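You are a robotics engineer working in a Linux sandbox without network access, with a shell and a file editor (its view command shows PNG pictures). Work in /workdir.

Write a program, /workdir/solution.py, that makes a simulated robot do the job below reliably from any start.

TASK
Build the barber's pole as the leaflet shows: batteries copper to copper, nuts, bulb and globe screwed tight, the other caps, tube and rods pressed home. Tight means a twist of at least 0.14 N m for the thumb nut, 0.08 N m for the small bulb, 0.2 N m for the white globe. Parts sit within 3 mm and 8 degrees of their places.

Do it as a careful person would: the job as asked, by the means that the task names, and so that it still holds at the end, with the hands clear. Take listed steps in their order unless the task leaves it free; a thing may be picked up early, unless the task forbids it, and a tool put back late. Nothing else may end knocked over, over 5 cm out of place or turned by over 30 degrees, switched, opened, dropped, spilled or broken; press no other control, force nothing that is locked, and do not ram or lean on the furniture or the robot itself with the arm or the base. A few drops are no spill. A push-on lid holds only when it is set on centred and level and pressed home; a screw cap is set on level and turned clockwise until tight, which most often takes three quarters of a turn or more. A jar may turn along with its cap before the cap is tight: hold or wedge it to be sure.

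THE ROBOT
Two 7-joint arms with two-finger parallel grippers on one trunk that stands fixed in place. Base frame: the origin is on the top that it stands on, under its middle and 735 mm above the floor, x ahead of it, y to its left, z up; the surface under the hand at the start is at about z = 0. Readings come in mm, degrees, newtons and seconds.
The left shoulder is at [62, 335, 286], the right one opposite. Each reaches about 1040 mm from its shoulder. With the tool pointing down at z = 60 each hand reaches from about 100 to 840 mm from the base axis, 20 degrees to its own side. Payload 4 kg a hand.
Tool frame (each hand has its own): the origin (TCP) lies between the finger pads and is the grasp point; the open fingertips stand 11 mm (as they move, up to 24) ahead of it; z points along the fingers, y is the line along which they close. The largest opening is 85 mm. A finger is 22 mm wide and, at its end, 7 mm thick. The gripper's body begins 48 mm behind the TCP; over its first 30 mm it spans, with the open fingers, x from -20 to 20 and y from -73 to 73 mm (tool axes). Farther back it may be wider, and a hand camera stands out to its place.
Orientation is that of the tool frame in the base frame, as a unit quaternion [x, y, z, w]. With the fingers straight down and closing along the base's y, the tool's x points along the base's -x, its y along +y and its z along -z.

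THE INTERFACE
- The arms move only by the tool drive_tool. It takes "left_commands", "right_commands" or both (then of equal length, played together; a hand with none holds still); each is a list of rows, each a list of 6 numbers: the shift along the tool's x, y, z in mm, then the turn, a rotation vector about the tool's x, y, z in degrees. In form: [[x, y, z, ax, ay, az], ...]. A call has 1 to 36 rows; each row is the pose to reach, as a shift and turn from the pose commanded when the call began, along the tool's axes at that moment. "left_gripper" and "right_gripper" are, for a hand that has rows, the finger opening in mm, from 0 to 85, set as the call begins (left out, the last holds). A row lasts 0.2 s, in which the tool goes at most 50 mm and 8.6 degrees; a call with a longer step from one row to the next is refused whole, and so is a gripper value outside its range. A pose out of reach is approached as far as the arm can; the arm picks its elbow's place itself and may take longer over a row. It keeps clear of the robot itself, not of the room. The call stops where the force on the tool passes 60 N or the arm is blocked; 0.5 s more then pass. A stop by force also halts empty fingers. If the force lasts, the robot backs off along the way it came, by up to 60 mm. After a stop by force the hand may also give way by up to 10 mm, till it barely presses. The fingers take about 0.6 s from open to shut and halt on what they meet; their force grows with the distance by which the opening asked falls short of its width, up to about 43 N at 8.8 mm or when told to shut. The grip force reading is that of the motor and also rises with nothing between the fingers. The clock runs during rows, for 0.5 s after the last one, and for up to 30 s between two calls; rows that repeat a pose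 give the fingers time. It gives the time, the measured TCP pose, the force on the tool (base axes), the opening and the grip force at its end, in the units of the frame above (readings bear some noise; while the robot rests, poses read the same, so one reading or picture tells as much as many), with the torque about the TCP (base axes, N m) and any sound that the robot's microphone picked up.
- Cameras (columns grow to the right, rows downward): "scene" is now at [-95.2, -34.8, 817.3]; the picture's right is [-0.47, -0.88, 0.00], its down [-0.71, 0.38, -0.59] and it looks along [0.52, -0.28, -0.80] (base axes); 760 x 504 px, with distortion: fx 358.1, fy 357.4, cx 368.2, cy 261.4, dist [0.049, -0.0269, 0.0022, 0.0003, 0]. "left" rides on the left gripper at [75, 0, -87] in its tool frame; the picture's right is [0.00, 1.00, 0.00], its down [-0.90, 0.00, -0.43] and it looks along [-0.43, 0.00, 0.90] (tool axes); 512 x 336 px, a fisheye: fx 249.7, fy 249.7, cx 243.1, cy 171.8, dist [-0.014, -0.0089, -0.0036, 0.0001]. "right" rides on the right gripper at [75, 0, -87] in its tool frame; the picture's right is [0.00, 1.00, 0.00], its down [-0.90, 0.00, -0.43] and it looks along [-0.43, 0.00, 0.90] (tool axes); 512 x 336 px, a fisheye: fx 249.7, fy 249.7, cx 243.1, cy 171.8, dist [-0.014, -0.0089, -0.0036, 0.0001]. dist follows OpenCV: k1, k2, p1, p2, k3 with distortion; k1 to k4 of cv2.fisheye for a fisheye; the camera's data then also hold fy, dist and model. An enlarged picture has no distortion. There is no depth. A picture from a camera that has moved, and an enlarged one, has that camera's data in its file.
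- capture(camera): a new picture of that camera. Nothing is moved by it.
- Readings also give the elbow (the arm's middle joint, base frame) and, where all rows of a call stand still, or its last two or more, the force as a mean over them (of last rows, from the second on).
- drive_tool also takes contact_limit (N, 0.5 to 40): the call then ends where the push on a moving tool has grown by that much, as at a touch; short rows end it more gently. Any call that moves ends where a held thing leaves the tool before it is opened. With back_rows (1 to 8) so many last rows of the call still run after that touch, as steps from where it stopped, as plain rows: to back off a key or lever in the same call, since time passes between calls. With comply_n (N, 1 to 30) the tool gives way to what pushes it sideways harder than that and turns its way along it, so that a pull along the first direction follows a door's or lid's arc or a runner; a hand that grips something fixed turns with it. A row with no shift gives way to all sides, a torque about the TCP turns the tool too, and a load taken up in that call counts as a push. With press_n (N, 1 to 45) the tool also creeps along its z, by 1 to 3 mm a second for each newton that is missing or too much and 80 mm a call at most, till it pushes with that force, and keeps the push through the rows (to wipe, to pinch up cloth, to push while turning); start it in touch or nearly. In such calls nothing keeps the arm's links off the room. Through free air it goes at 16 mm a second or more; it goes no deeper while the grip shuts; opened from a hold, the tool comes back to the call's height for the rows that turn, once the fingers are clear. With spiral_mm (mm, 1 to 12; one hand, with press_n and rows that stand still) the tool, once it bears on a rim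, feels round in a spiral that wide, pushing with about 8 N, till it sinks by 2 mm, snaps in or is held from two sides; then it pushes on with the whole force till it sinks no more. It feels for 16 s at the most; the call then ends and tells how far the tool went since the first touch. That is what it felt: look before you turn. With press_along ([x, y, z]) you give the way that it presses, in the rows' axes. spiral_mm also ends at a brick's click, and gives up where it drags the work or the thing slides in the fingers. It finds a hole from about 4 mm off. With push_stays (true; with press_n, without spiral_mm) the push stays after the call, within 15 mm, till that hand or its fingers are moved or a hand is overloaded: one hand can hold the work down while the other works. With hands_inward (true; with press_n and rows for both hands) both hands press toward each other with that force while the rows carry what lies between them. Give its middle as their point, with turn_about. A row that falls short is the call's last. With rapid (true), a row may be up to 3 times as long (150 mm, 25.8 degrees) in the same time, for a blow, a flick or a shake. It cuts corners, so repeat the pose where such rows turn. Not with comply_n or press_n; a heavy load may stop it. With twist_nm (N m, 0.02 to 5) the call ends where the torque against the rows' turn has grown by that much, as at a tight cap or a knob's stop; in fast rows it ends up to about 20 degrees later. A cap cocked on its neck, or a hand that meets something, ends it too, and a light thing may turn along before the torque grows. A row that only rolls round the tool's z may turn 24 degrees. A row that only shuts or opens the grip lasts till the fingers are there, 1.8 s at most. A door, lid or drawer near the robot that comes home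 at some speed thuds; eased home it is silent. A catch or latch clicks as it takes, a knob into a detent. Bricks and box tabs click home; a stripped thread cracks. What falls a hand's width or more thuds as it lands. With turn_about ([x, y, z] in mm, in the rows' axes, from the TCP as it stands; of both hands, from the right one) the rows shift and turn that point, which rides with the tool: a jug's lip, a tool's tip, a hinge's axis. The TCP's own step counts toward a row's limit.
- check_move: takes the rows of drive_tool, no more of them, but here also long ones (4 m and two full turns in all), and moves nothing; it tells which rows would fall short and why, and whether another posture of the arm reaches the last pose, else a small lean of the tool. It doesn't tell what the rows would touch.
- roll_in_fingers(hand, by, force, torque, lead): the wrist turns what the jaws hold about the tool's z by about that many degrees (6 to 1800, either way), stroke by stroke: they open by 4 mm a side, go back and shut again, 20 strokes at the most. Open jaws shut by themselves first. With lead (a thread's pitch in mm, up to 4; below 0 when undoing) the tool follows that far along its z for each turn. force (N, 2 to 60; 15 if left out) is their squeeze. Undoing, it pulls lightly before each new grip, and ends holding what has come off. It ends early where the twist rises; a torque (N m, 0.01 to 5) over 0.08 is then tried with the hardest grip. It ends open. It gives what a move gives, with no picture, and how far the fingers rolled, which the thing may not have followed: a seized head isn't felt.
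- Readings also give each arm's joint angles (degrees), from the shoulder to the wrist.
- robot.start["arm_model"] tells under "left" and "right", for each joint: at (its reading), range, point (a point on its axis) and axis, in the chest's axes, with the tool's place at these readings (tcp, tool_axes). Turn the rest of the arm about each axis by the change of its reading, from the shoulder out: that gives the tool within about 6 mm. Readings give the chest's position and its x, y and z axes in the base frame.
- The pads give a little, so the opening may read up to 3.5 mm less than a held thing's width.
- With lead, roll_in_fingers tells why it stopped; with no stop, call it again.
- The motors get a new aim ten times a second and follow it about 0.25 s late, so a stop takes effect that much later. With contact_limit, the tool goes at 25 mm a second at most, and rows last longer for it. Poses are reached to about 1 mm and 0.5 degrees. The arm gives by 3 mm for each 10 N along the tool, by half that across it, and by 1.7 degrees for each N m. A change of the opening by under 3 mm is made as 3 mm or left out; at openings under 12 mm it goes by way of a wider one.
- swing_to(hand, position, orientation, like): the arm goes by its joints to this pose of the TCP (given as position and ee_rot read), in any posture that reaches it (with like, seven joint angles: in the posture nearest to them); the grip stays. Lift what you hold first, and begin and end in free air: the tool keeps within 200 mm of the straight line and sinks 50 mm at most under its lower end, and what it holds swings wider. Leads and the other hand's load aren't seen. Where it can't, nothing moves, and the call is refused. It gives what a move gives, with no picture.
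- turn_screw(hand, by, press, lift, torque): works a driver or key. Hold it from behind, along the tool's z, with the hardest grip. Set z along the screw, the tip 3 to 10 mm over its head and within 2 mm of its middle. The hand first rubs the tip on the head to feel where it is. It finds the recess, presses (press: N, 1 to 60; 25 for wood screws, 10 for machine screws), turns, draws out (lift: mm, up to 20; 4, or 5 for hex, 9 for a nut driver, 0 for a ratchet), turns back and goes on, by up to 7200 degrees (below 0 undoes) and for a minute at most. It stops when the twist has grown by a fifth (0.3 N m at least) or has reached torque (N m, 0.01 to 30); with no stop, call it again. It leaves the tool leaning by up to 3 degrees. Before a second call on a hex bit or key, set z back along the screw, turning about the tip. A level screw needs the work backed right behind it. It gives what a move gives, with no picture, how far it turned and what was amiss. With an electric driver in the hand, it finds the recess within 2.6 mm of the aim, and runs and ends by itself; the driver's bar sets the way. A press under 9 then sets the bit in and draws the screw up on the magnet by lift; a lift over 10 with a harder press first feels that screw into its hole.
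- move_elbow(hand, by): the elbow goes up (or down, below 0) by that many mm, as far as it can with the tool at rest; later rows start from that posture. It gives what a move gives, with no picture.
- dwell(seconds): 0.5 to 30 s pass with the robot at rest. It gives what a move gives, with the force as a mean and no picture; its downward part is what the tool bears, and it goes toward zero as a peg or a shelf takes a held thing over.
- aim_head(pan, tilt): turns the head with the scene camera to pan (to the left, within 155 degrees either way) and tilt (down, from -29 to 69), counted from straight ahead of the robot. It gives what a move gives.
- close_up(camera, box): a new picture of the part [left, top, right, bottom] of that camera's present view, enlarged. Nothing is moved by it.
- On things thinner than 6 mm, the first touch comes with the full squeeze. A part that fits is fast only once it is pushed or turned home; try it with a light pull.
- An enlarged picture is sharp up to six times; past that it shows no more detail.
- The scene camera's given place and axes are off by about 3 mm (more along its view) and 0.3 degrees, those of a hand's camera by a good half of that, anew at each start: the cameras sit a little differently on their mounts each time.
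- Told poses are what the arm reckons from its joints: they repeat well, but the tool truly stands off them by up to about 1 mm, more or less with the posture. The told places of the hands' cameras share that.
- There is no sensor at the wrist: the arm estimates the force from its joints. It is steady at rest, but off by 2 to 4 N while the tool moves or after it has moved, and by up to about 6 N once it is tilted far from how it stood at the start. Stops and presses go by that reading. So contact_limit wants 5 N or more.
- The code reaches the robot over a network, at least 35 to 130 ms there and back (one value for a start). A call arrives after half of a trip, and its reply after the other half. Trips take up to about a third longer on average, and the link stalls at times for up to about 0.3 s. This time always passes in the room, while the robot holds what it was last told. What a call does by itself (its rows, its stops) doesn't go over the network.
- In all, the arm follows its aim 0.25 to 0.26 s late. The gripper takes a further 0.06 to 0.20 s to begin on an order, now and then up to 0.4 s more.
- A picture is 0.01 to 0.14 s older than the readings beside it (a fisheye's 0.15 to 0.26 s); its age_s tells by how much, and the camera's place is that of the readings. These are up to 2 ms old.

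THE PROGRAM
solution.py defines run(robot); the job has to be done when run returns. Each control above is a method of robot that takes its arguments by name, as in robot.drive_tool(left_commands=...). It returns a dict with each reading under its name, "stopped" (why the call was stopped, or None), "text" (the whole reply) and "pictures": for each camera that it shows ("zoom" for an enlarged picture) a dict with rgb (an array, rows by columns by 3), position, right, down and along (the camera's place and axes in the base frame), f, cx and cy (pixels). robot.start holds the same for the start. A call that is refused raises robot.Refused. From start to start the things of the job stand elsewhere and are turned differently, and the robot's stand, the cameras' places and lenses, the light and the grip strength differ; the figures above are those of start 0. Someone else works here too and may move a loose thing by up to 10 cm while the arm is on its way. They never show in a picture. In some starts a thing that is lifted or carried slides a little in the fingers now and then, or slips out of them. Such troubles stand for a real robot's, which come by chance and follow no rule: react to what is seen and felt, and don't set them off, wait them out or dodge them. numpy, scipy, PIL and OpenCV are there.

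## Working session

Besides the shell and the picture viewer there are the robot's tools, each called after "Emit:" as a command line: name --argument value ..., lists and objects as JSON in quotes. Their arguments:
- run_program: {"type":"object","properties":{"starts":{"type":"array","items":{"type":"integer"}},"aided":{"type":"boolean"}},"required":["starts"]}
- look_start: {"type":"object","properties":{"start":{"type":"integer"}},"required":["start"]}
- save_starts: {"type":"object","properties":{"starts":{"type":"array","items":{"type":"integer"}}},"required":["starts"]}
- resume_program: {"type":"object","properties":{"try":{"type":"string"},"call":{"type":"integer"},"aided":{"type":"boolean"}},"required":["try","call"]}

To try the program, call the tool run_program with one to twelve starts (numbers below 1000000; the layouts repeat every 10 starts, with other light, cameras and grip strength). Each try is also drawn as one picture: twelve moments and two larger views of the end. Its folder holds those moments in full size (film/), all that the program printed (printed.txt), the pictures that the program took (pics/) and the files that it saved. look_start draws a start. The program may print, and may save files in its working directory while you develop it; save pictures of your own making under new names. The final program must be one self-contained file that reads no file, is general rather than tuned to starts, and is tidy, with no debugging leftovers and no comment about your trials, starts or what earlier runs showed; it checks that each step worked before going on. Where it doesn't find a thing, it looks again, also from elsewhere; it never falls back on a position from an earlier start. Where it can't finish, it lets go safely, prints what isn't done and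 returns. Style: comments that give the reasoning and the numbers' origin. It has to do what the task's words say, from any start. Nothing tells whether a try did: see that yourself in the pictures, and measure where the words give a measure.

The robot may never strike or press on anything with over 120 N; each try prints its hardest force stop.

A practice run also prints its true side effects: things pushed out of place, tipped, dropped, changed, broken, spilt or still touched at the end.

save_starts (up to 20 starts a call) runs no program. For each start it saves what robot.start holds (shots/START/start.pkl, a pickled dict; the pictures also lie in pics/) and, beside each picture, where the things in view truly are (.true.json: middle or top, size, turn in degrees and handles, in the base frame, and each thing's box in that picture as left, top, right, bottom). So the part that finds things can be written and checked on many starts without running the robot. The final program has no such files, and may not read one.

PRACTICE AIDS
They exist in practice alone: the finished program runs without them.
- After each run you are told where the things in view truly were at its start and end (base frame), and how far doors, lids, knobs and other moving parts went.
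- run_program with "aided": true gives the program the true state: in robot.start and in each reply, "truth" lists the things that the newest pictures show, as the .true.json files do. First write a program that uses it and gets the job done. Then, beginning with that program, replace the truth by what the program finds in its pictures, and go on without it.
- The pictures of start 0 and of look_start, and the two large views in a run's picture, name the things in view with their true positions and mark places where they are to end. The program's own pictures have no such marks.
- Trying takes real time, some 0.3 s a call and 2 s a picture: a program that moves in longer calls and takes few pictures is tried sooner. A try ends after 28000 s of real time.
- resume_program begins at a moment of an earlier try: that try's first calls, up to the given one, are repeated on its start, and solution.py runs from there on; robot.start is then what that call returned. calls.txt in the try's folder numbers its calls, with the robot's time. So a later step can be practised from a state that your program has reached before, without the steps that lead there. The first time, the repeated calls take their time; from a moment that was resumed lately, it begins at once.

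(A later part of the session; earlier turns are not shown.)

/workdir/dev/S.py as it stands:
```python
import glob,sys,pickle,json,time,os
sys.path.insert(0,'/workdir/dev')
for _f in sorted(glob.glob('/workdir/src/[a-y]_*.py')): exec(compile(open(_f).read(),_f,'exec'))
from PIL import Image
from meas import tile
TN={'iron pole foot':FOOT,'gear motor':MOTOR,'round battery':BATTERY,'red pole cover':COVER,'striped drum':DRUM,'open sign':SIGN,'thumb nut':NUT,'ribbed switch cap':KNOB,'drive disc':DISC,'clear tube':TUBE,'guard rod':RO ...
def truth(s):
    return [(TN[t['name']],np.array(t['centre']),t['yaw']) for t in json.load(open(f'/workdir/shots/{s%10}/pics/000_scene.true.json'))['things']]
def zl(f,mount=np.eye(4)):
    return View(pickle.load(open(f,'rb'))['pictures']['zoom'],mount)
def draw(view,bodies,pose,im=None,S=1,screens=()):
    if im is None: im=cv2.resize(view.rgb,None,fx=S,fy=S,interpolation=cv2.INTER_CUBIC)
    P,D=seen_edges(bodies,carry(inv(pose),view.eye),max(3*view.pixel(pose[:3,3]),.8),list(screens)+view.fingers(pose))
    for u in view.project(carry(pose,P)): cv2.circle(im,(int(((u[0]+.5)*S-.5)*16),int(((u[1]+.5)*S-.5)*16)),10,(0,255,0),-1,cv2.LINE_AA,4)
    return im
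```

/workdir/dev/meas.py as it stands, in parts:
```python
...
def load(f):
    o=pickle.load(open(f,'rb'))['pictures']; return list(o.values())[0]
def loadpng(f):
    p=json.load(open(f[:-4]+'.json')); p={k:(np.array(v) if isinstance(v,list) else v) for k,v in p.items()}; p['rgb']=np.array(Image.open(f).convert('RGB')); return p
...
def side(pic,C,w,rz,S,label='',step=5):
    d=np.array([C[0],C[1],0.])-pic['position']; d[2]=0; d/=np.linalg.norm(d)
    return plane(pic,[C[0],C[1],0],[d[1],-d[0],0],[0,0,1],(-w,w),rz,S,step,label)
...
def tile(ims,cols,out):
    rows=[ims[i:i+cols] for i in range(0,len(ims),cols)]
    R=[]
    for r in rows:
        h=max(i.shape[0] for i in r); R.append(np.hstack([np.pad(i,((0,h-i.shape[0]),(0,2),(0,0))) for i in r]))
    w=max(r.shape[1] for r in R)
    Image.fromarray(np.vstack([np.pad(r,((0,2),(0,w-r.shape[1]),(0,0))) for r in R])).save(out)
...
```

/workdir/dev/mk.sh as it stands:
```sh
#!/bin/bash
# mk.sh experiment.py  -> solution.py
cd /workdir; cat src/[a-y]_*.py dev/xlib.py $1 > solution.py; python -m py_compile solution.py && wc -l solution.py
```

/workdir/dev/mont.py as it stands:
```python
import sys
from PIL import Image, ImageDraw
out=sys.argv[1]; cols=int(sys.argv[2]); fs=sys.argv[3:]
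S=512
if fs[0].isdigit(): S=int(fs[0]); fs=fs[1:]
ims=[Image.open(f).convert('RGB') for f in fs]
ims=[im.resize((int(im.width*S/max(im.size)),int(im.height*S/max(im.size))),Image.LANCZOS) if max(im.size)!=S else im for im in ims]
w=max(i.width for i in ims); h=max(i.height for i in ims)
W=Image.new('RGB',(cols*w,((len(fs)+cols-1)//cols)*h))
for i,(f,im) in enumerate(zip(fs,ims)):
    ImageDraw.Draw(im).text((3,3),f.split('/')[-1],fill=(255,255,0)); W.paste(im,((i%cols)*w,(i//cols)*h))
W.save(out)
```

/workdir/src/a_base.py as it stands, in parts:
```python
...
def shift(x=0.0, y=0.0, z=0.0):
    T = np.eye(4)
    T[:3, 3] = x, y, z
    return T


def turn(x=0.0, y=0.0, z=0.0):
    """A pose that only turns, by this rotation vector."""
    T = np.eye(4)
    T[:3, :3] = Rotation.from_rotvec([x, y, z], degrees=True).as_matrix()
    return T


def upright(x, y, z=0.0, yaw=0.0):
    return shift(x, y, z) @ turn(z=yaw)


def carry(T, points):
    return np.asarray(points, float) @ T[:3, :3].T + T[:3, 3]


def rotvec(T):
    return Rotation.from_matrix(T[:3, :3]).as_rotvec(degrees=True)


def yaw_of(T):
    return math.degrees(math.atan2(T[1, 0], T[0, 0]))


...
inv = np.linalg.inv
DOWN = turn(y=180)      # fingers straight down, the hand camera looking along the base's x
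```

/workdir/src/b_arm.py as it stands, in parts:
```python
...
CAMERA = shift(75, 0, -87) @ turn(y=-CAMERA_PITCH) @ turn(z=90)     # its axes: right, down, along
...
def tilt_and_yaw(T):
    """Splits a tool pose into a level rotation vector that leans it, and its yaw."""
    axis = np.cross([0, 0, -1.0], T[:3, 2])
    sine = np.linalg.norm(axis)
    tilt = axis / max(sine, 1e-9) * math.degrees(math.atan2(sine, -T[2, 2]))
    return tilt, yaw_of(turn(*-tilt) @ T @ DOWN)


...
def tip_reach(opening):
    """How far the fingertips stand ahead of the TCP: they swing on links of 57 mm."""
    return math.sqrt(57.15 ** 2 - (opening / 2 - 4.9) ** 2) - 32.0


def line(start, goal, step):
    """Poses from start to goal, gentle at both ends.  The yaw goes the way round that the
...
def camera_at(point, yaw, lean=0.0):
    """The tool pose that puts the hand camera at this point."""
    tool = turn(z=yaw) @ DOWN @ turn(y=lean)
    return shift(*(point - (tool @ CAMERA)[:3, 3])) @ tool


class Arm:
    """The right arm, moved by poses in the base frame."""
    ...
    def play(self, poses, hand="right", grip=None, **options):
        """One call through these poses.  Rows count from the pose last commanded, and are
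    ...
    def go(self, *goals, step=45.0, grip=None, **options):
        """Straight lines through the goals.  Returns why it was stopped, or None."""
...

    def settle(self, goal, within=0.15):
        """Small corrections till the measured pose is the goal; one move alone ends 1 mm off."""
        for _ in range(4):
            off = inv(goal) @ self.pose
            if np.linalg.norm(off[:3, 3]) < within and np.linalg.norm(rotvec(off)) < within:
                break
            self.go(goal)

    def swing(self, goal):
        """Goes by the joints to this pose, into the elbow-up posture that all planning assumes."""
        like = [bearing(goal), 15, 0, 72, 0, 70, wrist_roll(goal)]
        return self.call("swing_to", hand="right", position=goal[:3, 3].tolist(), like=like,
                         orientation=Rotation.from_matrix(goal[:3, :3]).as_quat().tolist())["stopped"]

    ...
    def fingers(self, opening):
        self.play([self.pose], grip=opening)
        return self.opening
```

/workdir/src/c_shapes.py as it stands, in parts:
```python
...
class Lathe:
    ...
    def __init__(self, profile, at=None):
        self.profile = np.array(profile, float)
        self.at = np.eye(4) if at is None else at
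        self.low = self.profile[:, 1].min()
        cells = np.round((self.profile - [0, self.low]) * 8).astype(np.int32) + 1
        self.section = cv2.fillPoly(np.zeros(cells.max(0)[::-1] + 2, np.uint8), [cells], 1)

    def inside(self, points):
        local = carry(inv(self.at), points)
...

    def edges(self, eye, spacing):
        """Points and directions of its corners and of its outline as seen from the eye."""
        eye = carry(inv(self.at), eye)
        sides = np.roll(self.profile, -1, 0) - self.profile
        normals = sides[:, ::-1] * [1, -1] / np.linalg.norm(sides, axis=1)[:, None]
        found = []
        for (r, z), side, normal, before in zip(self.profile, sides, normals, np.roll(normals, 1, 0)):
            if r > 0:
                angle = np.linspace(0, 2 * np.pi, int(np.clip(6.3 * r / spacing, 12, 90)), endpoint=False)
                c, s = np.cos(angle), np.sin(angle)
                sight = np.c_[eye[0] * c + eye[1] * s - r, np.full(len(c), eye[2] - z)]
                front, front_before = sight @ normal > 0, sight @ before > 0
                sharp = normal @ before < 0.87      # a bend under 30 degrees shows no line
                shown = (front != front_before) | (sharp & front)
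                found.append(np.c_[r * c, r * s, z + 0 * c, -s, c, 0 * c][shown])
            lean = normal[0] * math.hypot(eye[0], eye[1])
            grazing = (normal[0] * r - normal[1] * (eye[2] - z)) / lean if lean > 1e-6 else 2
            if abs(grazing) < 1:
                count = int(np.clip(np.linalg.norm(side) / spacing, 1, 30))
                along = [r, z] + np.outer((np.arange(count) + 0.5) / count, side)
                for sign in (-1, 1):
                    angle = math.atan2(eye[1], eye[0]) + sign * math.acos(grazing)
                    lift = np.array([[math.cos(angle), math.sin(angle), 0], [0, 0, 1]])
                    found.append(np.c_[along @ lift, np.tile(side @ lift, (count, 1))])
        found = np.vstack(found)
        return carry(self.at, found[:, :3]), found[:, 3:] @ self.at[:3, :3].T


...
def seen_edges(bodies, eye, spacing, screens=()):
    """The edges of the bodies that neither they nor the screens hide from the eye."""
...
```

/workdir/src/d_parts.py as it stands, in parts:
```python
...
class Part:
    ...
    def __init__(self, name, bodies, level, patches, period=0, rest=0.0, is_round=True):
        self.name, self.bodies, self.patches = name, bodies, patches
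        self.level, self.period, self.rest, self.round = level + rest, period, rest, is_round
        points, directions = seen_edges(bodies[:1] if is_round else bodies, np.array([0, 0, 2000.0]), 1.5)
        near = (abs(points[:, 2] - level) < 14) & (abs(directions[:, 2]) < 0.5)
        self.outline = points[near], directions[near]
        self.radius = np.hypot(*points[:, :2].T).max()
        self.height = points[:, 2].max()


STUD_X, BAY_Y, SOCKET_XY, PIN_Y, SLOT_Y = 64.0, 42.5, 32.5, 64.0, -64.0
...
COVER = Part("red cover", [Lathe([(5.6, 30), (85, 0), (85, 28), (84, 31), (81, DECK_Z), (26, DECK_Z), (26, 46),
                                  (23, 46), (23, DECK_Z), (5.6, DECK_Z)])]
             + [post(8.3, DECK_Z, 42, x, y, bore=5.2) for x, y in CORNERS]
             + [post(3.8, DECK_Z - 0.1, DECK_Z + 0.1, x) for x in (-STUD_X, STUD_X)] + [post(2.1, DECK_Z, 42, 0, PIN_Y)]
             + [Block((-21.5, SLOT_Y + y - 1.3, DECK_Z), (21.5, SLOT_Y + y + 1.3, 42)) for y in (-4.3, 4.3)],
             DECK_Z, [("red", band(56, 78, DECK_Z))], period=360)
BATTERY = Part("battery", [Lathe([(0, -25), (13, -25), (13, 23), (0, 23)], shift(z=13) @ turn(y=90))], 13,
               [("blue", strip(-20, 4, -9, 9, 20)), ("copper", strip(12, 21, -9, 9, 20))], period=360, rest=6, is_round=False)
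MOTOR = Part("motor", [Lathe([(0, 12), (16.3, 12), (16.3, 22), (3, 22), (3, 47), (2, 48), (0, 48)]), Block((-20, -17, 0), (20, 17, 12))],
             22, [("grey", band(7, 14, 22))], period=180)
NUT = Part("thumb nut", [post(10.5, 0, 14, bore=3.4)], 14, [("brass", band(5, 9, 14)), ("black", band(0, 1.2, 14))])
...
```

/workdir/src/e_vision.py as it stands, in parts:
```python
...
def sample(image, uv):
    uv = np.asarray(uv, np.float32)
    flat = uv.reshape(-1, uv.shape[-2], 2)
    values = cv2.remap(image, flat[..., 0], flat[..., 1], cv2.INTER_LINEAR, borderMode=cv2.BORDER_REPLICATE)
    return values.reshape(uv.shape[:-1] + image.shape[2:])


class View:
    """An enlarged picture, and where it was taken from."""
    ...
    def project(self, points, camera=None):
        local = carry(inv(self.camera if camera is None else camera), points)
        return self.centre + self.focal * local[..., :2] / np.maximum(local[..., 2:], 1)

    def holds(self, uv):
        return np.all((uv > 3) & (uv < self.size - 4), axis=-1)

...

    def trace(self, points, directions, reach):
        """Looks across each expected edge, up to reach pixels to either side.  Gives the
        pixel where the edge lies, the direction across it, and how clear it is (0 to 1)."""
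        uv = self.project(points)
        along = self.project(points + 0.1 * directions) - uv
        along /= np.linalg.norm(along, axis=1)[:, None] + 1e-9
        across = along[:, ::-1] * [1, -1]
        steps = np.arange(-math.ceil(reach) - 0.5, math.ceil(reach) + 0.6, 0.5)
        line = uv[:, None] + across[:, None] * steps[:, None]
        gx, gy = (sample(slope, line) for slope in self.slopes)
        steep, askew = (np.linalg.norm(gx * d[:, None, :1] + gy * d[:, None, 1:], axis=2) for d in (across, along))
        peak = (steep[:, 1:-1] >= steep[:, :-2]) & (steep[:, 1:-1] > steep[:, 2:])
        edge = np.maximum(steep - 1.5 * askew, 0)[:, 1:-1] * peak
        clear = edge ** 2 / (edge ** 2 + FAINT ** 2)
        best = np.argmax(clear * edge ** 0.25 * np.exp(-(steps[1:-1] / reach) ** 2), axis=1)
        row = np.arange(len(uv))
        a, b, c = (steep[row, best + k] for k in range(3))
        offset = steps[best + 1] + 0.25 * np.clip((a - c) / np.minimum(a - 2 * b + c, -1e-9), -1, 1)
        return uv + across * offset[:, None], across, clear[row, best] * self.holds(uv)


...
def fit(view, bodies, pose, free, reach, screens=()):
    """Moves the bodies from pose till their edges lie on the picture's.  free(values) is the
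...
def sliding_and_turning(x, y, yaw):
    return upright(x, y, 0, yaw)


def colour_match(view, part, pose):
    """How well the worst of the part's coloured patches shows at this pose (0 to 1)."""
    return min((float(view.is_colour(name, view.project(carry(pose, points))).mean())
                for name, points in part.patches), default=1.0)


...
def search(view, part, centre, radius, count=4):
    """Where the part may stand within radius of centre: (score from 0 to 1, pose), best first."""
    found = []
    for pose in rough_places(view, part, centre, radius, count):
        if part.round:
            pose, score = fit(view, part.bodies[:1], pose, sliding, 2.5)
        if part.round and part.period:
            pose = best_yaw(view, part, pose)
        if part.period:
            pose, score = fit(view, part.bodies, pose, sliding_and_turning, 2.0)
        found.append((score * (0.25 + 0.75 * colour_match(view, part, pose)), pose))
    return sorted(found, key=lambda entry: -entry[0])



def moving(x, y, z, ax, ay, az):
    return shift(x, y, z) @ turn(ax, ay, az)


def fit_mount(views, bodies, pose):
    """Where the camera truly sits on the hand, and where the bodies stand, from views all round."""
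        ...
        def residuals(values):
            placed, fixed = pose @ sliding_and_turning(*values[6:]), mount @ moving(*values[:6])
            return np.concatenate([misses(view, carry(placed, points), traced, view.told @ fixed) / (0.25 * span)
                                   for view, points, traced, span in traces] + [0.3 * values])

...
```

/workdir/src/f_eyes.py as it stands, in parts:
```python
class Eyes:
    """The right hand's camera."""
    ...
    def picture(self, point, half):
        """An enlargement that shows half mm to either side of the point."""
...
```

View /workdir/pics/a.png

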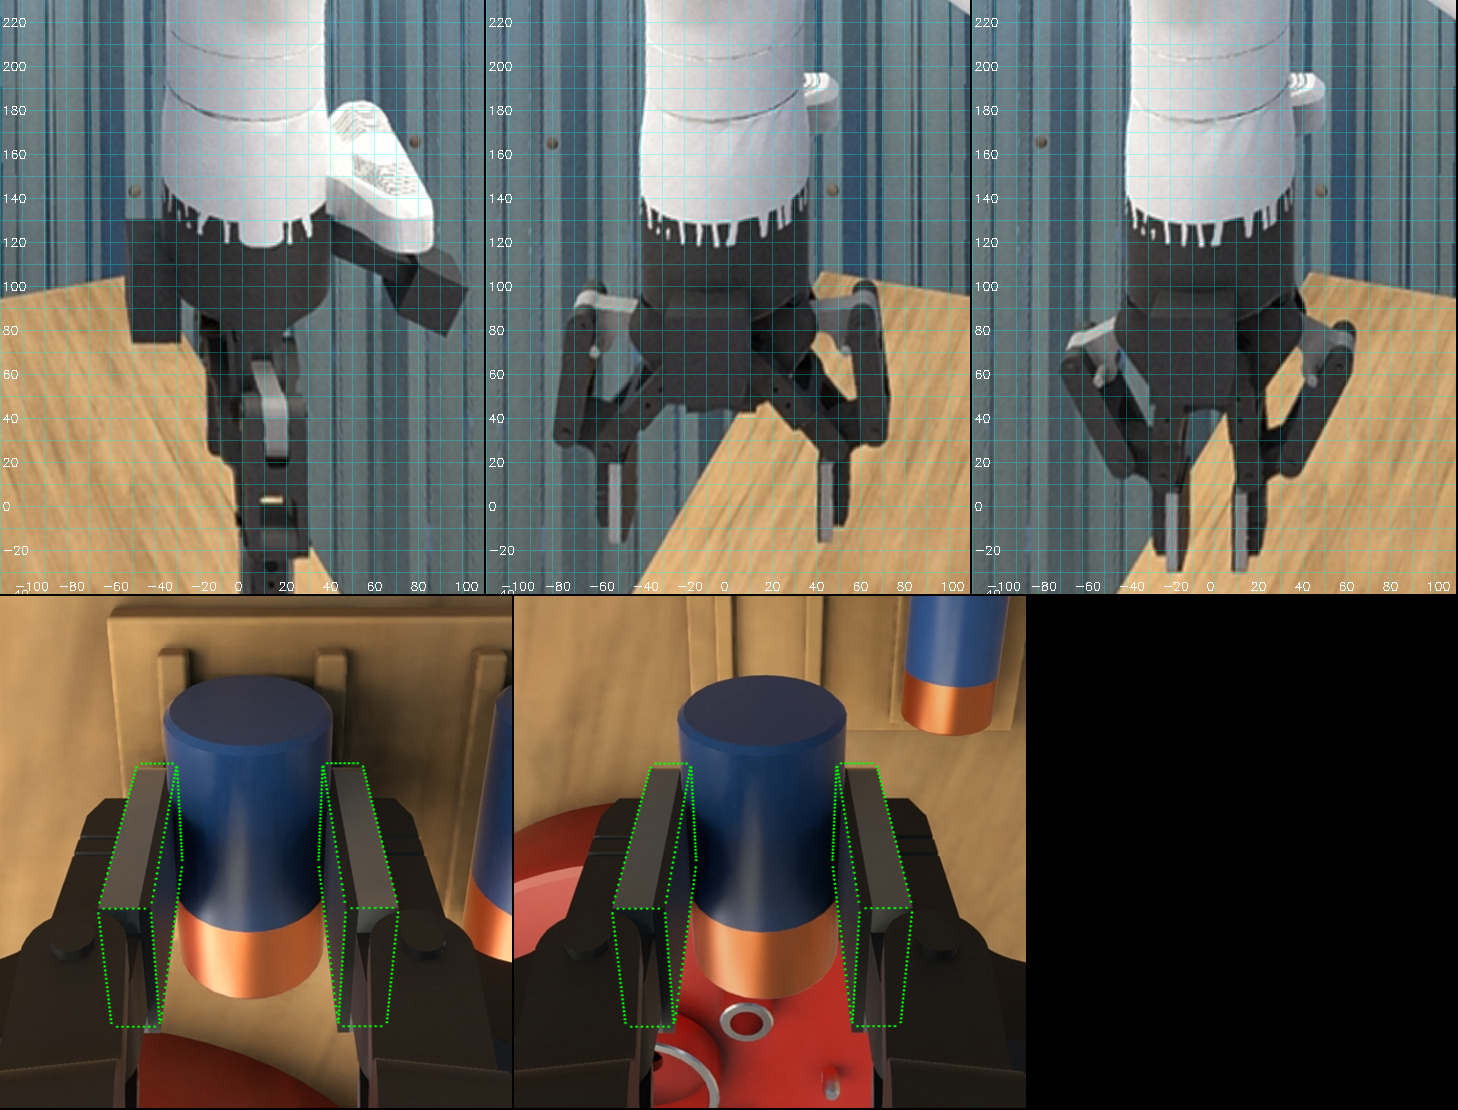

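```bash
cd /workdir; python - <<'E'
p='src/c_shapes.py'; s=open(p).read()
s=s.replace('''    def edges(self, eye, spacing):
        """Points and directions of its corners''','''    def surface(self, spacing):
        """Points all over it."""
        rings = np.vstack([np.linspace(a, b, math.ceil(np.linalg.norm(b - a) / spacing), endpoint=False)
                           for a, b in zip(self.profile, np.roll(self.profile, -1, 0))])
        return carry(self.at, [(r * math.cos(a), r * math.sin(a), z) for r, z in rings
                               for a in np.linspace(0, 2 * np.pi, math.ceil(6.3 * r / spacing) + 3, endpoint=False)])

    def edges(self, eye, spacing):
        """Points and directions of its corners''')
s=s.replace('''    def edges(self, eye, spacing):
        eye = carry(inv(self.at), eye)
        front = [''','''    def surface(self, spacing):
        ticks = [np.linspace(low, high, math.ceil((high - low) / spacing) + 1) for low, high in self.corners.T]
        return carry(self.at, list(itertools.product(*ticks)))

    def edges(self, eye, spacing):
        eye = carry(inv(self.at), eye)
        front = [''')
open(p,'w').write(s)
p='src/d_parts.py'; s=open(p).read()
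s=s.replace('''        self.height = points[:, 2].max()
''','''        self.cloud = np.vstack([body.surface(9) for body in bodies])
        self.height = self.cloud[:, 2].max()
''')
open(p,'w').write(s)
p='src/b_arm.py'; s=open(p).read()
a=s.index('    def settle('); b=s.index('    def swing(')
s=s[:a]+'''    def settle(self, goal, ahead=20.0):
        """Small corrections till the point so far ahead of the TCP is where the goal puts it;
        one move alone ends up to 1 mm and 0.4 degrees off."""
        for _ in range(3):
            off = inv(goal) @ self.pose
            if np.linalg.norm(carry(off, [0, 0, ahead])[:2]) < 0.35 and np.linalg.norm(rotvec(off)) < 0.3:
                break
            self.play(line(self.pose, goal, 10))

'''+s[b:]
open(p,'w').write(s)
E
cat > src/g_room.py <<'E'


# ----------------------------------------------------------------------------- keeping clear

class Thing:
    """One part of the kit and where it is.  In the hand, held is its pose in the tool's frame."""

    def __init__(self, part, pose):
        self.part, self.pose, self.built, self.held = part, pose, False, None

    def __str__(self):
        return "the " + self.part.name


def hand_boxes(opening):
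    """The hand in the tool's frame, as pairs of corners, measured in pictures of it."""
    half, tip = opening / 2, tip_reach(opening)
    return [((-11, -half - 13, -50), (11, half + 13, tip)),                     # fingers
            ((-17, -half - 36, -50), (17, half + 36, tip - 35)),                # their first links
            ((-20, -half / 2 - 54, -110), (20, half / 2 + 54, -30)),            # their outer links
            ((-54, -44, -330), (44, 44, -70)),                                  # body and wrist
            ((40, -20, -125), (102, 20, -72)), ((40, -48, -190), (88, 48, -115))]      # camera


def clearance(poses, boxes, points):
    """The least gap between the points and the boxes of a tool that takes these poses."""
    low, high = np.array(boxes, np.float32).transpose(1, 0, 2)[:, :, None]
    least = 200.0
    for pose in poses:
        local = carry(inv(pose), points).astype(np.float32)
        local = local[np.all((local > low.min(axis=0) - least) & (local < high.max(axis=0) + least), axis=1)]
        if len(local):
            beyond = np.maximum(low - local, local - high)
            gaps = np.linalg.norm(np.maximum(beyond, 0), axis=2) + np.minimum(beyond.max(axis=2), 0)
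            least = min(least, max(float(gaps.min()), 0.0))
    return least
E
cat > dev/xlib.py <<'E'


import pickle, json, time
class Counted:
    def __init__(s, robot): s._r=robot; s.n=0; s.start=robot.start; s.Refused=robot.Refused
    def __getattr__(s, k):
        f=getattr(s._r,k)
        def g(**kw):
            r=f(**kw); s.n+=1; return r
        return g
def st(a, label=''):
    n=a.now; T=a.pose
    extra=[l for l in n['text'].split('\n') if not l.startswith(('left_','right_','chest','head','clock','right joints','left joints'))]
    print(label,'#%d t%.0f'%(a.robot.n,n['clock']),T[:3,3].round(1),'y%.1f'%tilt_and_yaw(T)[1],'F',n['right_contact_force'],'Mz',n['right_ft_torque'][2],'w',n['right_grip_width'],n['right_gripper_force'],' | '.join(extra).replace('the force on the tool changed by as much as was asked; the commanded pose now lies on the row\'s line, as far along as the tool got','TOUCH'))
def up(a,z): a.go(shift(z=z-a.pose[2,3])@a.pose)
def keep(v,name):
    pickle.dump(dict(position=v.told[:3,3], right=v.told[:3,0], down=v.told[:3,1], along=v.told[:3,2], f=v.focal, cx=v.centre[0], cy=v.centre[1], rgb=v.rgb),open(name+'.pkl','wb'))
M0=moving(0.9,-0.85,-0.04,-0.074,0.113,0.123)
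F0=upright(446.86,-245.65,0,136.54)
def begin(robot):
    robot=Counted(robot); a=Arm(robot)
    if 'right' not in robot.start.get('pictures',{}):
        robot.start['pictures']={'right':dict(cx=243.1,cy=171.8,f=249.7,rgb=np.zeros((336,512,3)))}
    e=Eyes(a); e.mount=M0
    return a,e
def over(a,G,z,grip=None):
    hi=shift(z=z-G[2,3])@G
    a.go(shift(z=max(0,z-a.pose[2,3]))@a.pose,hi,grip=grip)
def look(a,e,part,c,yaw,z,dist=190,radius=15,lean=0):
    P=np.array([c[0],c[1],part.level]); G=camera_at(P+[0,0,dist],yaw,lean)
    over(a,G,max(z,G[2,3])); 
    if z>G[2,3]: a.go(G)
    v=e.picture(P,part.radius+radius)
    s,T=search(v,part,c,radius)[0]
    print('look',part.name,round(s,2),T[:3,3].round(2),round(yaw_of(T),2))
    return T
def pick(a,e,part,T,yaw,tipz,width,opening,shut=0,lean=None):
    G=upright(T[0,3],T[1,3],T[2,3]+tipz,yaw)@DOWN
    if lean is not None: G=shift(*G[:3,3])@turn(*lean)@turn(z=yaw)@DOWN
    G=G@shift(z=-tip_reach(width))
    H=shift(z=part.height-tipz+15)@G
    a.go(shift(z=a.pose[2,3]-H[2,3])@H,H,grip=opening); a.settle(H)
    a.go(G,step=8,contact_limit=8); a.settle(G); 
    a.fingers(shut); st(a,'shut')
    held=inv(a.pose)@T
    return held
def inhand(a,e,part,held,name=None):
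    T=a.pose@held; c=np.array([0,0,part.level-part.rest])
    v=e.picture(carry(T,c),min(part.radius+14,70)); 
    if name: keep(v,name)
    U,s=fit(v,part.bodies,T,sliding_and_turning if part.period else sliding,2.5)
    print('  inhand',part.name,round(s,2),(inv(a.pose)@U-held)[:3,3].round(2),round(yaw_of(inv(T)@U),2))
    return inv(a.pose)@U
def lower(a,e,part,held,goal,z,entry,beyond=2):
    G=goal@inv(held); over(a,G,z); H=shift(z=entry)@G
    a.go(H); a.settle(H,held[2,3]); e.picture(goal[:3,3]+[0,0,entry],60)
    a.go(shift(z=-beyond)@G,step=2,contact_limit=6); rep(a,held,goal,'touch')
def rep(a,held,goal,label):
    st(a,label+' rel '+str((a.pose@held-goal)[:3,3].round(1)))
def press(a,held,goal,f,n=8,**kw):
    a.play([a.pose]*n,press_n=f,**kw); rep(a,held,goal,'press%d'%f)
E
cat > x/e2.py <<'E'
def run(robot):
    a,e=begin(robot); F=F0
    B=look(a,e,BATTERY,(655,-575),200,120)
    held=pick(a,e,BATTERY,B,yaw_of(B),5.5,26,36); up(a,110); held=inhand(a,e,BATTERY,held)
    goal=F@turn(z=180)@shift(0,BAY_Y,12)
    lower(a,e,BATTERY,held,goal,120,22); a.fingers(34)
    T=look(a,e,MOTOR,(654,-217),200,120)
    held=pick(a,e,MOTOR,T,yaw_of(T)+90,13,32.6,46); up(a,110); held=inhand(a,e,MOTOR,held)
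    goal=F@shift(z=12)
    lower(a,e,MOTOR,held,goal,130,14); press(a,held,goal,15); a.fingers(44); up(a,150); e.picture(F[:3,3]+[0,0,25],70)
    T=look(a,e,COVER,(573,-418),200,150,dist=280)
    held=pick(a,e,COVER,T,yaw_of(T)+90,34.5,52,66); up(a,130); st(a,'lifted'); held=inhand(a,e,COVER,held)
    lower(a,e,COVER,held,goal,130,52); press(a,held,goal,15); press(a,held,goal,26); a.fingers(66); up(a,150)
    a.go(camera_at(F[:3,3]+[0,0,330],200)); v=e.picture(F[:3,3]+[0,0,45],95)
    C,s=fit(v,COVER.bodies,goal,lambda x,y,z,w:upright(x,y,z,w),2); print('cover',s,C[:3,3],yaw_of(C))
    T=look(a,e,NUT,(642,-294),200,150)
    held=pick(a,e,NUT,T,180,2.5,21.5,36); up(a,110); held=inhand(a,e,NUT,held,'nut')
    goal=F@shift(-STUD_X,0,45); goal[:3,:3]=np.eye(3)
    lower(a,e,NUT,held,goal,130,20); e.picture(goal[:3,3]+[0,0,10],30)
E
dev/mk.sh x/e2.py
```

```text
771 solution.py
```

Emit:
resume_program --try "009_start0" --call 44

```text
start 0: the program ran to its end; ended at 187 s after 83 calls; force stops 0; side effects: pole nut0 is still touched; picture: runs/010_start0/film.png
truly, at the start (base frame, mm): iron pole foot middle [446.0, -245.0, 30.0], turned 137.0 degrees; gear motor middle [654.0, -217.0, 24.0], turned 118.0 degrees; round battery middle [654.0, -576.0, 19.0], turned 149.0 degrees; round battery middle [681.0, -531.0, 19.0], turned 149.0 degrees; red pole cover middle [573.0, -418.0, 23.0], turned 144.0 degrees; striped drum middle [285.0, -300.0, 70.0], turned 158.0 degrees; open sign middle [224.0, 88.0, 25.0], turned 123.0 degrees; thumb nut middle [642.0, -294.0, 7.0], turned 116.0 degrees; thumb nut middle [694.0, -329.0, 7.0], turned 99.0 degrees; ribbed switch cap middle [288.0, 153.0, 8.0], turned 136.0 degrees; drive disc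 middle [753.0, -405.0, 15.0], turned 135.0 degrees; clear tube middle [218.0, -218.0, 80.0], turned 130.0 degrees; guard rod middle [196.0, -62.0, 92.0], turned 116.0 degrees; guard rod middle [178.0, -26.0, 92.0], turned 116.0 degrees; guard rod middle [161.0, 10.0, 92.0], turned 116.0 degrees; guard rod middle [144.0, 46.0, 92.0], turned 116.0 degrees
truly, at the end (base frame, mm): iron pole foot middle [446.0, -245.0, 30.0], turned 137.0 degrees; gear motor middle [446.0, -244.0, 40.0], turned 137.0 degrees; round battery middle [475.0, -215.0, 25.0], turned -43.0 degrees; round battery middle [418.0, -275.0, 25.0], turned 137.0 degrees; red pole cover middle [447.0, -242.0, 46.0], turned 133.0 degrees; striped drum middle [285.0, -300.0, 70.0], turned 158.0 degrees; open sign middle [224.0, 88.0, 25.0], turned 123.0 degrees; thumb nut middle [492.0, -289.0, 59.0], turned 112.0 degrees; thumb nut middle [694.0, -329.0, 7.0], turned 99.0 degrees; ribbed switch cap middle [288.0, 153.0, 8.0], turned 136.0 degrees; drive disc middle [753.0, -405.0, 15.0], turned 135.0 degrees; clear tube middle [218.0, -218.0, 80.0], turned 130.0 degrees; guard rod middle [196.0, -62.0, 92.0], turned 116.0 degrees; guard rod middle [178.0, -26.0, 92.0], turned 116.0 degrees; guard rod middle [161.0, 10.0, 92.0], turned 116.0 degrees; guard rod middle [144.0, 46.0, 92.0], turned 116.0 degrees
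look battery 0.49 [ 655.17 -576.44    6.  ] 153.89
shut #11 t90 [ 656.1 -576.3   36.1] y153.8 F [-0.2, -0.9, 2.0] Mz 0.11 w 25.5 43.4 
  inhand battery 0.66 [ 0.08 -0.81  0.01] 0.27
touch rel [-0.5 -0.5 -0.7] #20 t104 [ 475.3 -214.6   41.4] y-43.4 F [0.9, 0.0, 3.5] Mz 0.15 w 25.5 42.3 
look motor 0.86 [ 655.34 -218.76    0.  ] 118.32
shut #29 t118 [ 655.9 -219.2   37.2] y-151.6 F [0.0, 1.5, -0.2] Mz 0.06 w 32.9 43.1 
  inhand motor 0.64 [ 0.19  1.24 -0.01] -2.68
touch rel [-0.1 -0.1  6.6] #38 t128 [ 446.3 -245.1   55.8] y-130.5 F [-0.8, -1.6, 2.1] Mz 0.14 w 32.9 42.7 stopped in row 7 (right hand): TOUCH
press15 rel [1.1 0.2 6.3] #39 t130 [ 447.2 -244.7   55.5] y-130.8 F [-2.5, -0.1, 16.2] Mz 0.17 w 32.9 42.7 
look red cover 0.66 [ 574.58 -418.82    0.  ] 144.1
shut #51 t146 [ 574.5 -419.1   56.2] y-125.7 F [-0.1, -0.8, -0.6] Mz 0.09 w 52.1 42.8 
lifted #52 t147 [ 574.4 -419.   130.1] y-125.8 F [1.7, 1.1, -1.4] Mz -0.04 w 52.1 42.8 
  inhand red cover 0.69 [ 0.4  0.6 -0. ] 0.03
touch rel [ 0.3  0.2 25.6] #57 t155 [ 446.2 -245.9   93.8] y-133.3 F [0.0, 0.2, -1.8] Mz 0.13 w 52.1 42.7 stopped in row 17 (right hand): TOUCH
press15 rel [ 1.4  1.4 25.1] #58 t157 [ 447.2 -245.    93.3] y-133.2 F [-3.2, 2.0, 13.6] Mz 0.15 w 52.1 42.8 
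press26 rel [ 3.9  4.2 21.5] #59 t159 [ 449.4 -242.3   89.7] y-133.1 F [-1.3, 2.6, 24.4] Mz 0.08 w 52.1 42.7 
cover 0.25190591536149887 [ 447.11892344 -245.05982864   10.1290079 ] 135.77843424559774
look thumb nut 0.36 [ 642.87 -295.13    0.  ] 0.0
shut #73 t176 [ 643.1 -295.    27.6] y-180.0 F [0.4, -1.0, 1.3] Mz -0.05 w 20.3 43.1 
  inhand thumb nut 0.49 [-0.07 -0.02  0.  ] -0.0
touch rel [0.1 0.1 7. ] #82 t186 [ 493.7 -289.5   79.6] y-180.0 F [-0.3, -1.5, 2.0] Mz 0.15 w 20.3 42.9 stopped in row 10 (right hand): TOUCH
```

```bash
cd /workdir/runs/010_start0/pics; ls *zoom.png | tr '\n' ' '; python ../../../dev/mont.py /workdir/pics/a.png 5 390 $(ls *zoom.png | tail -15)
```

```text
058_zoom.png 071_zoom.png 078_zoom.png 084_zoom.png 093_zoom.png 100_zoom.png 106_zoom.png 108_zoom.png 119_zoom.png 122_zoom.png 130_zoom.png 134_zoom.png 144_zoom.png 150_zoom.png 153_zoom.png 
```

View /workdir/pics/a.png

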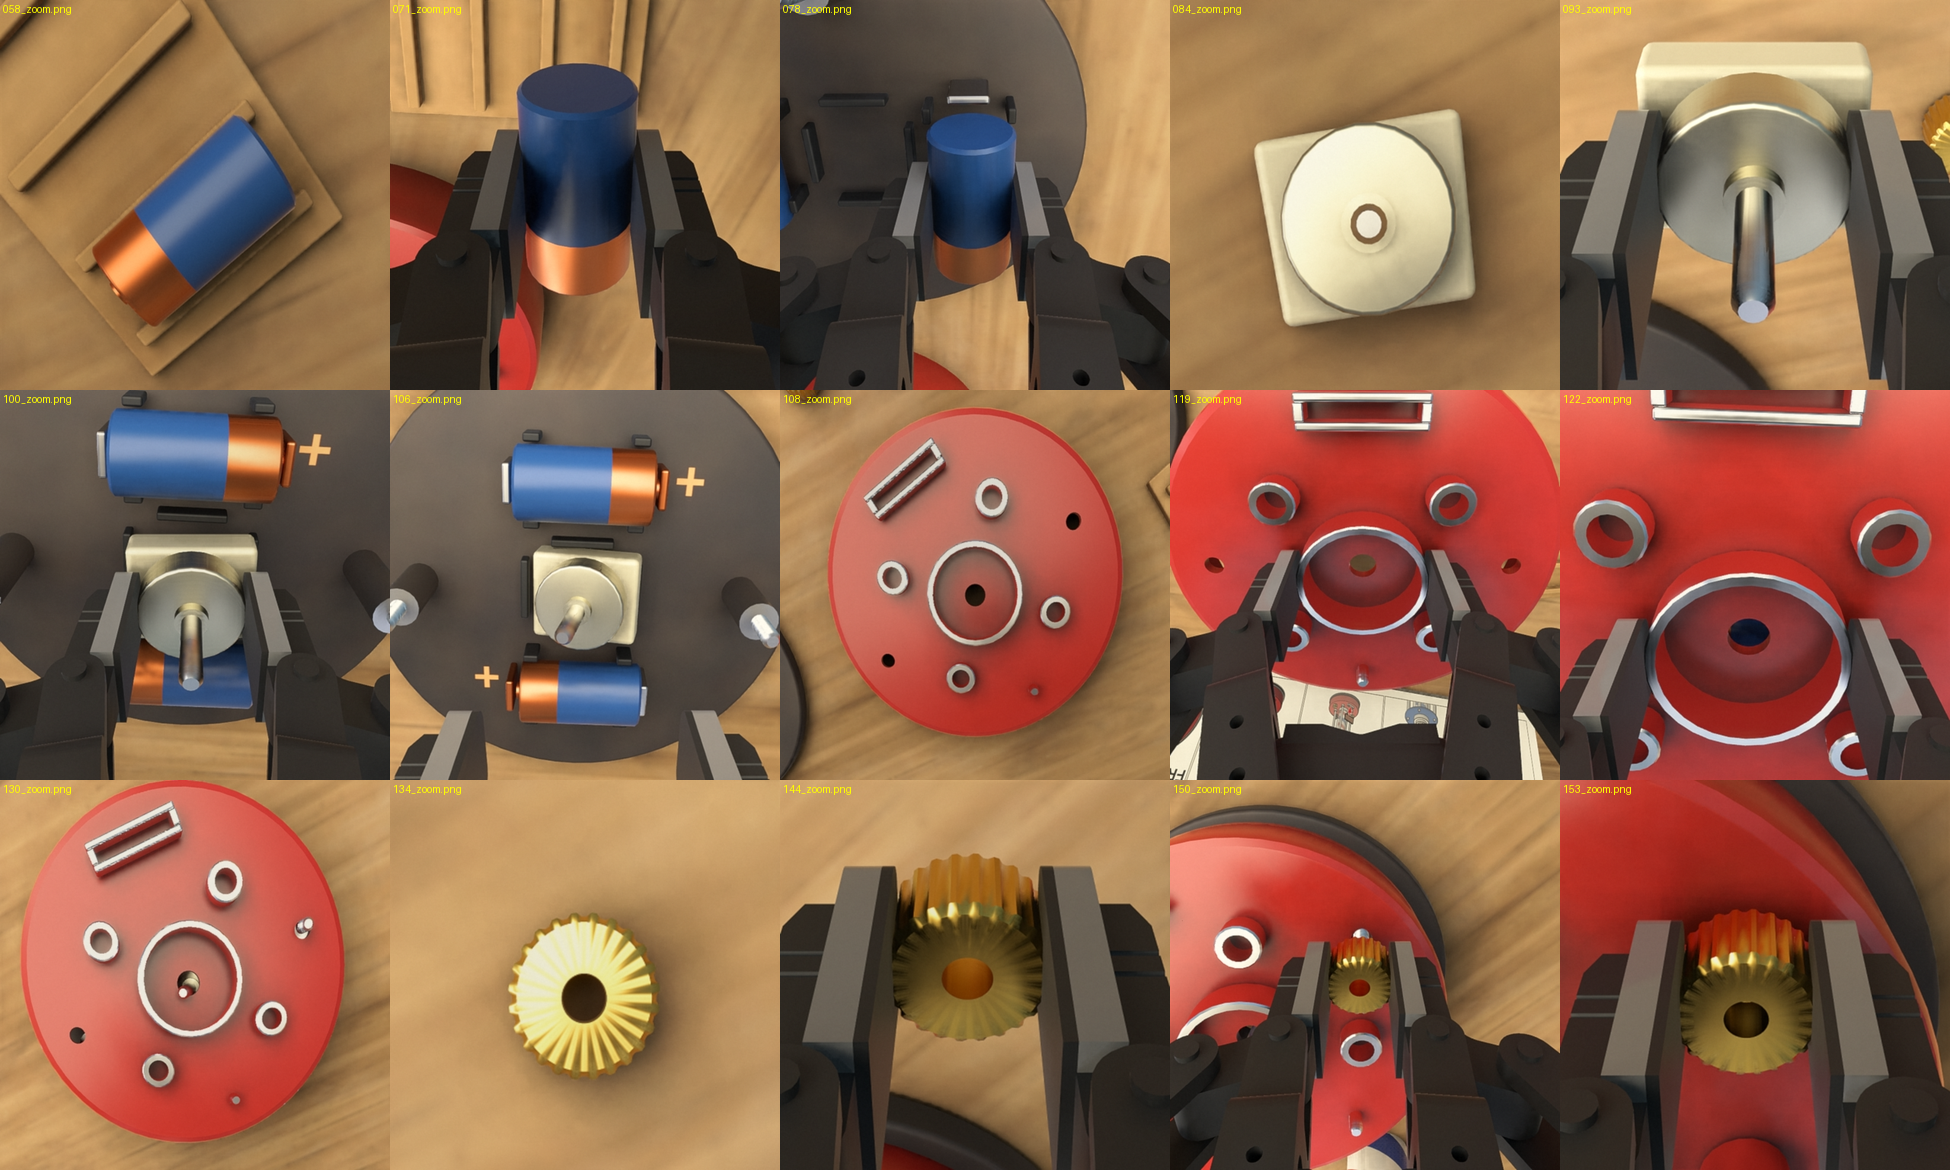

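```bash
cd /workdir; python - <<'E'
p='src/e_vision.py'; s=open(p).read()
a=s.index('    def trace(self'); b=s.index('def colour_match')
s=s[:a]+'''    def scan(self, points, directions, reach):
        """Looks across each expected edge, in half pixels up to reach to either side.  Gives the
        points' pixels, the directions across, the steps, and how steep and how clear an edge is there."""
        uv = self.project(points)
        along = self.project(points + 0.1 * directions) - uv
        along /= np.linalg.norm(along, axis=1)[:, None] + 1e-9
        across = along[:, ::-1] * [1, -1]
        steps = np.arange(-math.ceil(reach) - 0.5, math.ceil(reach) + 0.6, 0.5)
        line = uv[:, None] + across[:, None] * steps[:, None]
        gx, gy = (sample(slope, line) for slope in self.slopes)
        steep, askew = (np.linalg.norm(gx * d[:, None, :1] + gy * d[:, None, 1:], axis=2)
                        for d in np.float32([across, along]))
        edge = np.maximum(steep - 1.5 * askew, 0) * self.holds(line)
        edge[:, [0, -1]] = 0
        edge[:, 1:-1] *= (steep[:, 1:-1] >= steep[:, :-2]) & (steep[:, 1:-1] > steep[:, 2:])
        return uv, across, steps, steep, edge ** 2 / (edge ** 2 + FAINT ** 2)

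    def trace(self, points, directions, reach):
        """The nearest clear edge to each expected one: its pixel, the direction across it, and
        how clear it is (0 to 1)."""
        uv, across, steps, steep, clear = self.scan(points, directions, reach)
        best = np.argmax((clear * steep ** 0.25 * np.exp(-(steps / reach) ** 2))[:, 1:-1], axis=1) + 1
        row = np.arange(len(uv))
        a, b, c = (steep[row, best + k] for k in (-1, 0, 1))
        offset = steps[best] + 0.25 * np.clip((a - c) / np.minimum(a - 2 * b + c, -1e-9), -1, 1)
        return uv + across * offset[:, None], across, clear[row, best]


FAINT = 0.012       # change of shade per pixel at which an edge counts half: twice the grain


def moving(x=0.0, y=0.0, z=0.0, ax=0.0, ay=0.0, az=0.0):
    return shift(x, y, z) @ turn(ax, ay, az)


def misses(view, points, traced, camera=None):
    """How many pixels the points lie off their traced edges, weighted by how clear those are."""
    uv, across, clear = traced
    return np.sum((view.project(points, camera) - uv) * across, axis=1) * clear


def consensus(evidence, gains):
    """The motion, each of its shares from -1 to 1, that brings most points onto edges.  evidence
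    has a row of cells for each point; gains tell by how many cells a full share moves the point.
    The range is halved again and again, and the most promising boxes are kept."""
    rows, middle = np.arange(len(evidence)), evidence.shape[1] // 2
    corners = np.array(list(itertools.product((-1, 1), repeat=gains.shape[1])), np.float32)
    boxes, half, slack = np.zeros_like(corners[:1]), 1.0, 1
    while slack:
        half /= 2
        boxes = (boxes[:, None] + half * corners).reshape(-1, gains.shape[1])
        slack = int(half * np.median(abs(gains).sum(axis=1)))
        cells = np.clip(boxes @ np.float32(gains.T) + middle + 0.5, 0, 2 * middle).astype(int)
        promise = cv2.dilate(evidence, np.ones((1, 2 * slack + 1), np.uint8))[rows, cells].sum(axis=1)
        boxes = boxes[np.argsort(-promise)[:2400 // len(corners)]]
    return boxes[0]


def fit(view, bodies, pose, frame=None, screens=(), **free):
    """Moves the bodies from pose till their edges lie on the picture's.  free tells how far they
    may go along and about each axis of the frame (their own, if none is given), as in x=2, az=5.
    Returns the pose and the share of the edges that the picture bears out."""
    frame = pose if frame is None else frame
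    inward, limits = inv(frame) @ pose, np.array(list(free.values()), float)

    def moved(shares):
        return frame @ moving(**dict(zip(free, shares * limits))) @ inward

    def edges(at):
        points, directions = seen_edges(bodies, carry(inv(at), view.eye), max(4 * pixel, 0.8),
                                        list(screens) + view.fingers(at))
        return points, directions @ at[:3, :3].T

    pixel = view.pixel(carry(pose, bodies[0].middle))
    blur = max(0.8, 0.25 / pixel)       # in pixels: the shapes are right to about 0.25 mm
    points, directions = edges(pose)
    uv = view.project(carry(pose, points))
    if view.holds(uv).sum() < 12:
        return pose, 0.0
    flows = np.array([(view.project(carry(moved(step), points)) - view.project(carry(moved(-step), points))) / 2
                      for step in np.eye(len(free))])
    _, across, _, _, clear = view.scan(carry(pose, points), directions, np.linalg.norm(flows, axis=2).sum(axis=0).max() + 3)
    evidence = np.minimum(cv2.GaussianBlur(np.float32(clear), (0, 1), 2 * blur) * 5 * blur, 1)
    shares = consensus(evidence, 2 * (flows * across).sum(axis=2).T)

    points, directions = edges(moved(shares))
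    if len(points) < 12:
        return pose, 0.0
    for span in (2.5 * blur, 2 * blur):
        traced = view.trace(carry(moved(shares), points), directions, span)
        shares = least_squares(lambda s: np.r_[misses(view, carry(moved(s), points), traced), 0.3 * (s - shares) * limits],
                               shares, loss="soft_l1", f_scale=0.6 * blur, diff_step=None, max_nfev=5).x
    uv = view.project(carry(moved(shares), points))
    found, _, clear = view.trace(carry(moved(shares), points), directions, 2.5 * blur)
    borne = np.sum(clear * np.exp(-0.5 * (np.linalg.norm(found - uv, axis=1) / (1.3 * blur)) ** 2))
    return moved(shares), float(borne / max(view.holds(uv).sum(), 0.7 * len(points)))


'''+s[b:]
s=s.replace("fit(view, part.bodies[:1], pose, sliding, 2.5)","fit(view, part.bodies[:1], pose, x=2.5, y=2.5)")
s=s.replace("fit(view, part.bodies, pose, sliding_and_turning, 2.0)","fit(view, part.bodies, pose, x=2, y=2, az=3 if part.round else 7)")
s=s.replace('''

def moving(x, y, z, ax, ay, az):
    return shift(x, y, z) @ turn(ax, ay, az)
''','')
s=s.replace("sliding_and_turning(*values[6:])","upright(*values[6:8], 0, values[8])")
s=s.replace("shares, loss=\"soft_l1\", f_scale=0.6 * blur, diff_step=None, max_nfev=5)","np.float64(shares), loss=\"soft_l1\", f_scale=0.6 * blur, max_nfev=5)")
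open(p,'w').write(s)
p='src/c_shapes.py'; s=open(p).read()
s=s.replace('''        self.low = self.profile[:, 1].min()
''','''        self.low = self.profile[:, 1].min()
        self.middle = carry(self.at, [0, 0, self.profile[:, 1].mean()])
''')
s=s.replace('''        self.at = np.eye(4) if at is None else at

    def inside(self, points):
        local = carry(inv(self.at), points)
        return np.all(''','''        self.at = np.eye(4) if at is None else at
        self.middle = carry(self.at, self.corners.mean(axis=0))

    def inside(self, points):
        local = carry(inv(self.at), points)
        return np.all(''')
open(p,'w').write(s)
p='dev/xlib.py'; s=open(p).read()
s=s.replace("fit(v,part.bodies,T,sliding_and_turning if part.period else sliding,2.5)","fit(v,part.bodies,T,x=2.5,y=2.5,**({'az':4} if part.period else {}))")
open(p,'w').write(s)
E
cat > dev/t8.py <<'E'
from S import *
from meas import loadpng
M0=pickle.load(open('M0.pkl','rb'))[0]
def L(r,n,w=85): return View(loadpng(f'/workdir/runs/{r}_start0/pics/{n}_zoom.png'),M0,w)
ims=[]
for r,n,c in (('010','058',(655,-575)),('009','019',(681,-531)),('009','021',(681,-531))):
    v=L(r,n); t=time.time(); f=search(v,BATTERY,c,15); print('%.2fs'%(time.time()-t),[(round(s,2),T[:2,3].round(2),round(yaw_of(T),1)) for s,T in f]); ims.append(draw(v,BATTERY.bodies,f[0][1]))
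for r,n,part,w,tipz,dy in (('010','093',MOTOR,32.9,13,90),('010','071',BATTERY,25.5,5.5,0),('009','038',BATTERY,25.9,5.5,0),('010','119',COVER,52.1,34.5,90),('010','144',NUT,20.3,2.5,0)):
    v=L(r,n,w); tool=v.told@inv(CAMERA); T=tool@inv(upright(0,0,tipz,dy)@DOWN@shift(z=-tip_reach(w)))
    for free in (dict(x=2.5,y=2.5,az=4),dict(x=4,y=1.5,z=4,az=4),dict(x=4,y=1.5,z=4,ay=5,az=4)):
        t=time.time(); U,s=fit(v,part.bodies,T,frame=tool@shift(z=15),**free); D=inv(tool)@U@inv(T)@tool
        print(part.name,'%.2fs'%(time.time()-t),round(s,2),carry(D,[0,0,15]).round(2)-[0,0,15],rotvec(D).round(2))
        if len(free)==3: ims.append(draw(v,part.bodies,U))
tile(ims,4,'/workdir/pics/a.png')
E
cd dev; python t8.py
```

```text
0.44s [(0.61, array([ 655.64, -575.34]), 149.2), (0.13, array([ 642.61, -584.75]), 136.3), (0.12, array([ 662.21, -563.68]), 151.4)]
0.37s [(0.58, array([ 681.18, -532.52]), 149.2), (0.07, array([ 669.21, -541.9 ]), 124.8)]
0.44s [(0.65, array([ 681.12, -533.1 ]), 149.3), (0.17, array([ 671.01, -546.6 ]), 149.3), (0.13, array([ 683.54, -516.49]), 149.0)]
motor 0.06s 0.68 [-0.96 -0.01  0.  ] [-0.    0.   -2.97]
motor 0.07s 0.7 [-2.61 -0.04  1.58] [-0.    0.    0.16]
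motor 0.08s 0.71 [-2.98 -0.04  2.04] [0.   0.76 0.11]
battery 0.03s 0.65 [-1.03  0.33  0.  ] [ 0.   -0.    1.46]
battery 0.03s 0.77 [-2.26 -0.11  1.22] [ 0.   -0.    0.07]
battery 0.04s 0.87 [-1.83 -0.11  0.64] [-0.    1.17  0.1 ]
battery 0.03s 0.59 [-0.29 -0.01  0.  ] [-0.   0.  -0.4]
battery 0.04s 0.74 [-2.34 -0.02  1.61] [-0.    0.   -0.46]
battery 0.04s 0.8 [-2.25 -0.03  2.12] [-0.   -1.88 -0.5 ]
red cover 0.23s 0.71 [-0.35 -0.04  0.  ] [0.  0.  0.3]
red cover 0.25s 0.72 [-0.42 -0.04  0.22] [0.   0.   0.31]
red cover 0.38s 0.72 [-0.43 -0.04  0.26] [ 0.   -0.14  0.29]
thumb nut 0.07s 0.55 [-1.48  0.22  0.  ] [-0.    0.   -4.84]
thumb nut 0.07s 0.62 [-2.49 -0.03  1.13] [-0.    0.   -7.78]
thumb nut 0.07s 0.6 [-1.32  0.02 -0.4 ] [ -0.     1.75 -10.39]
```

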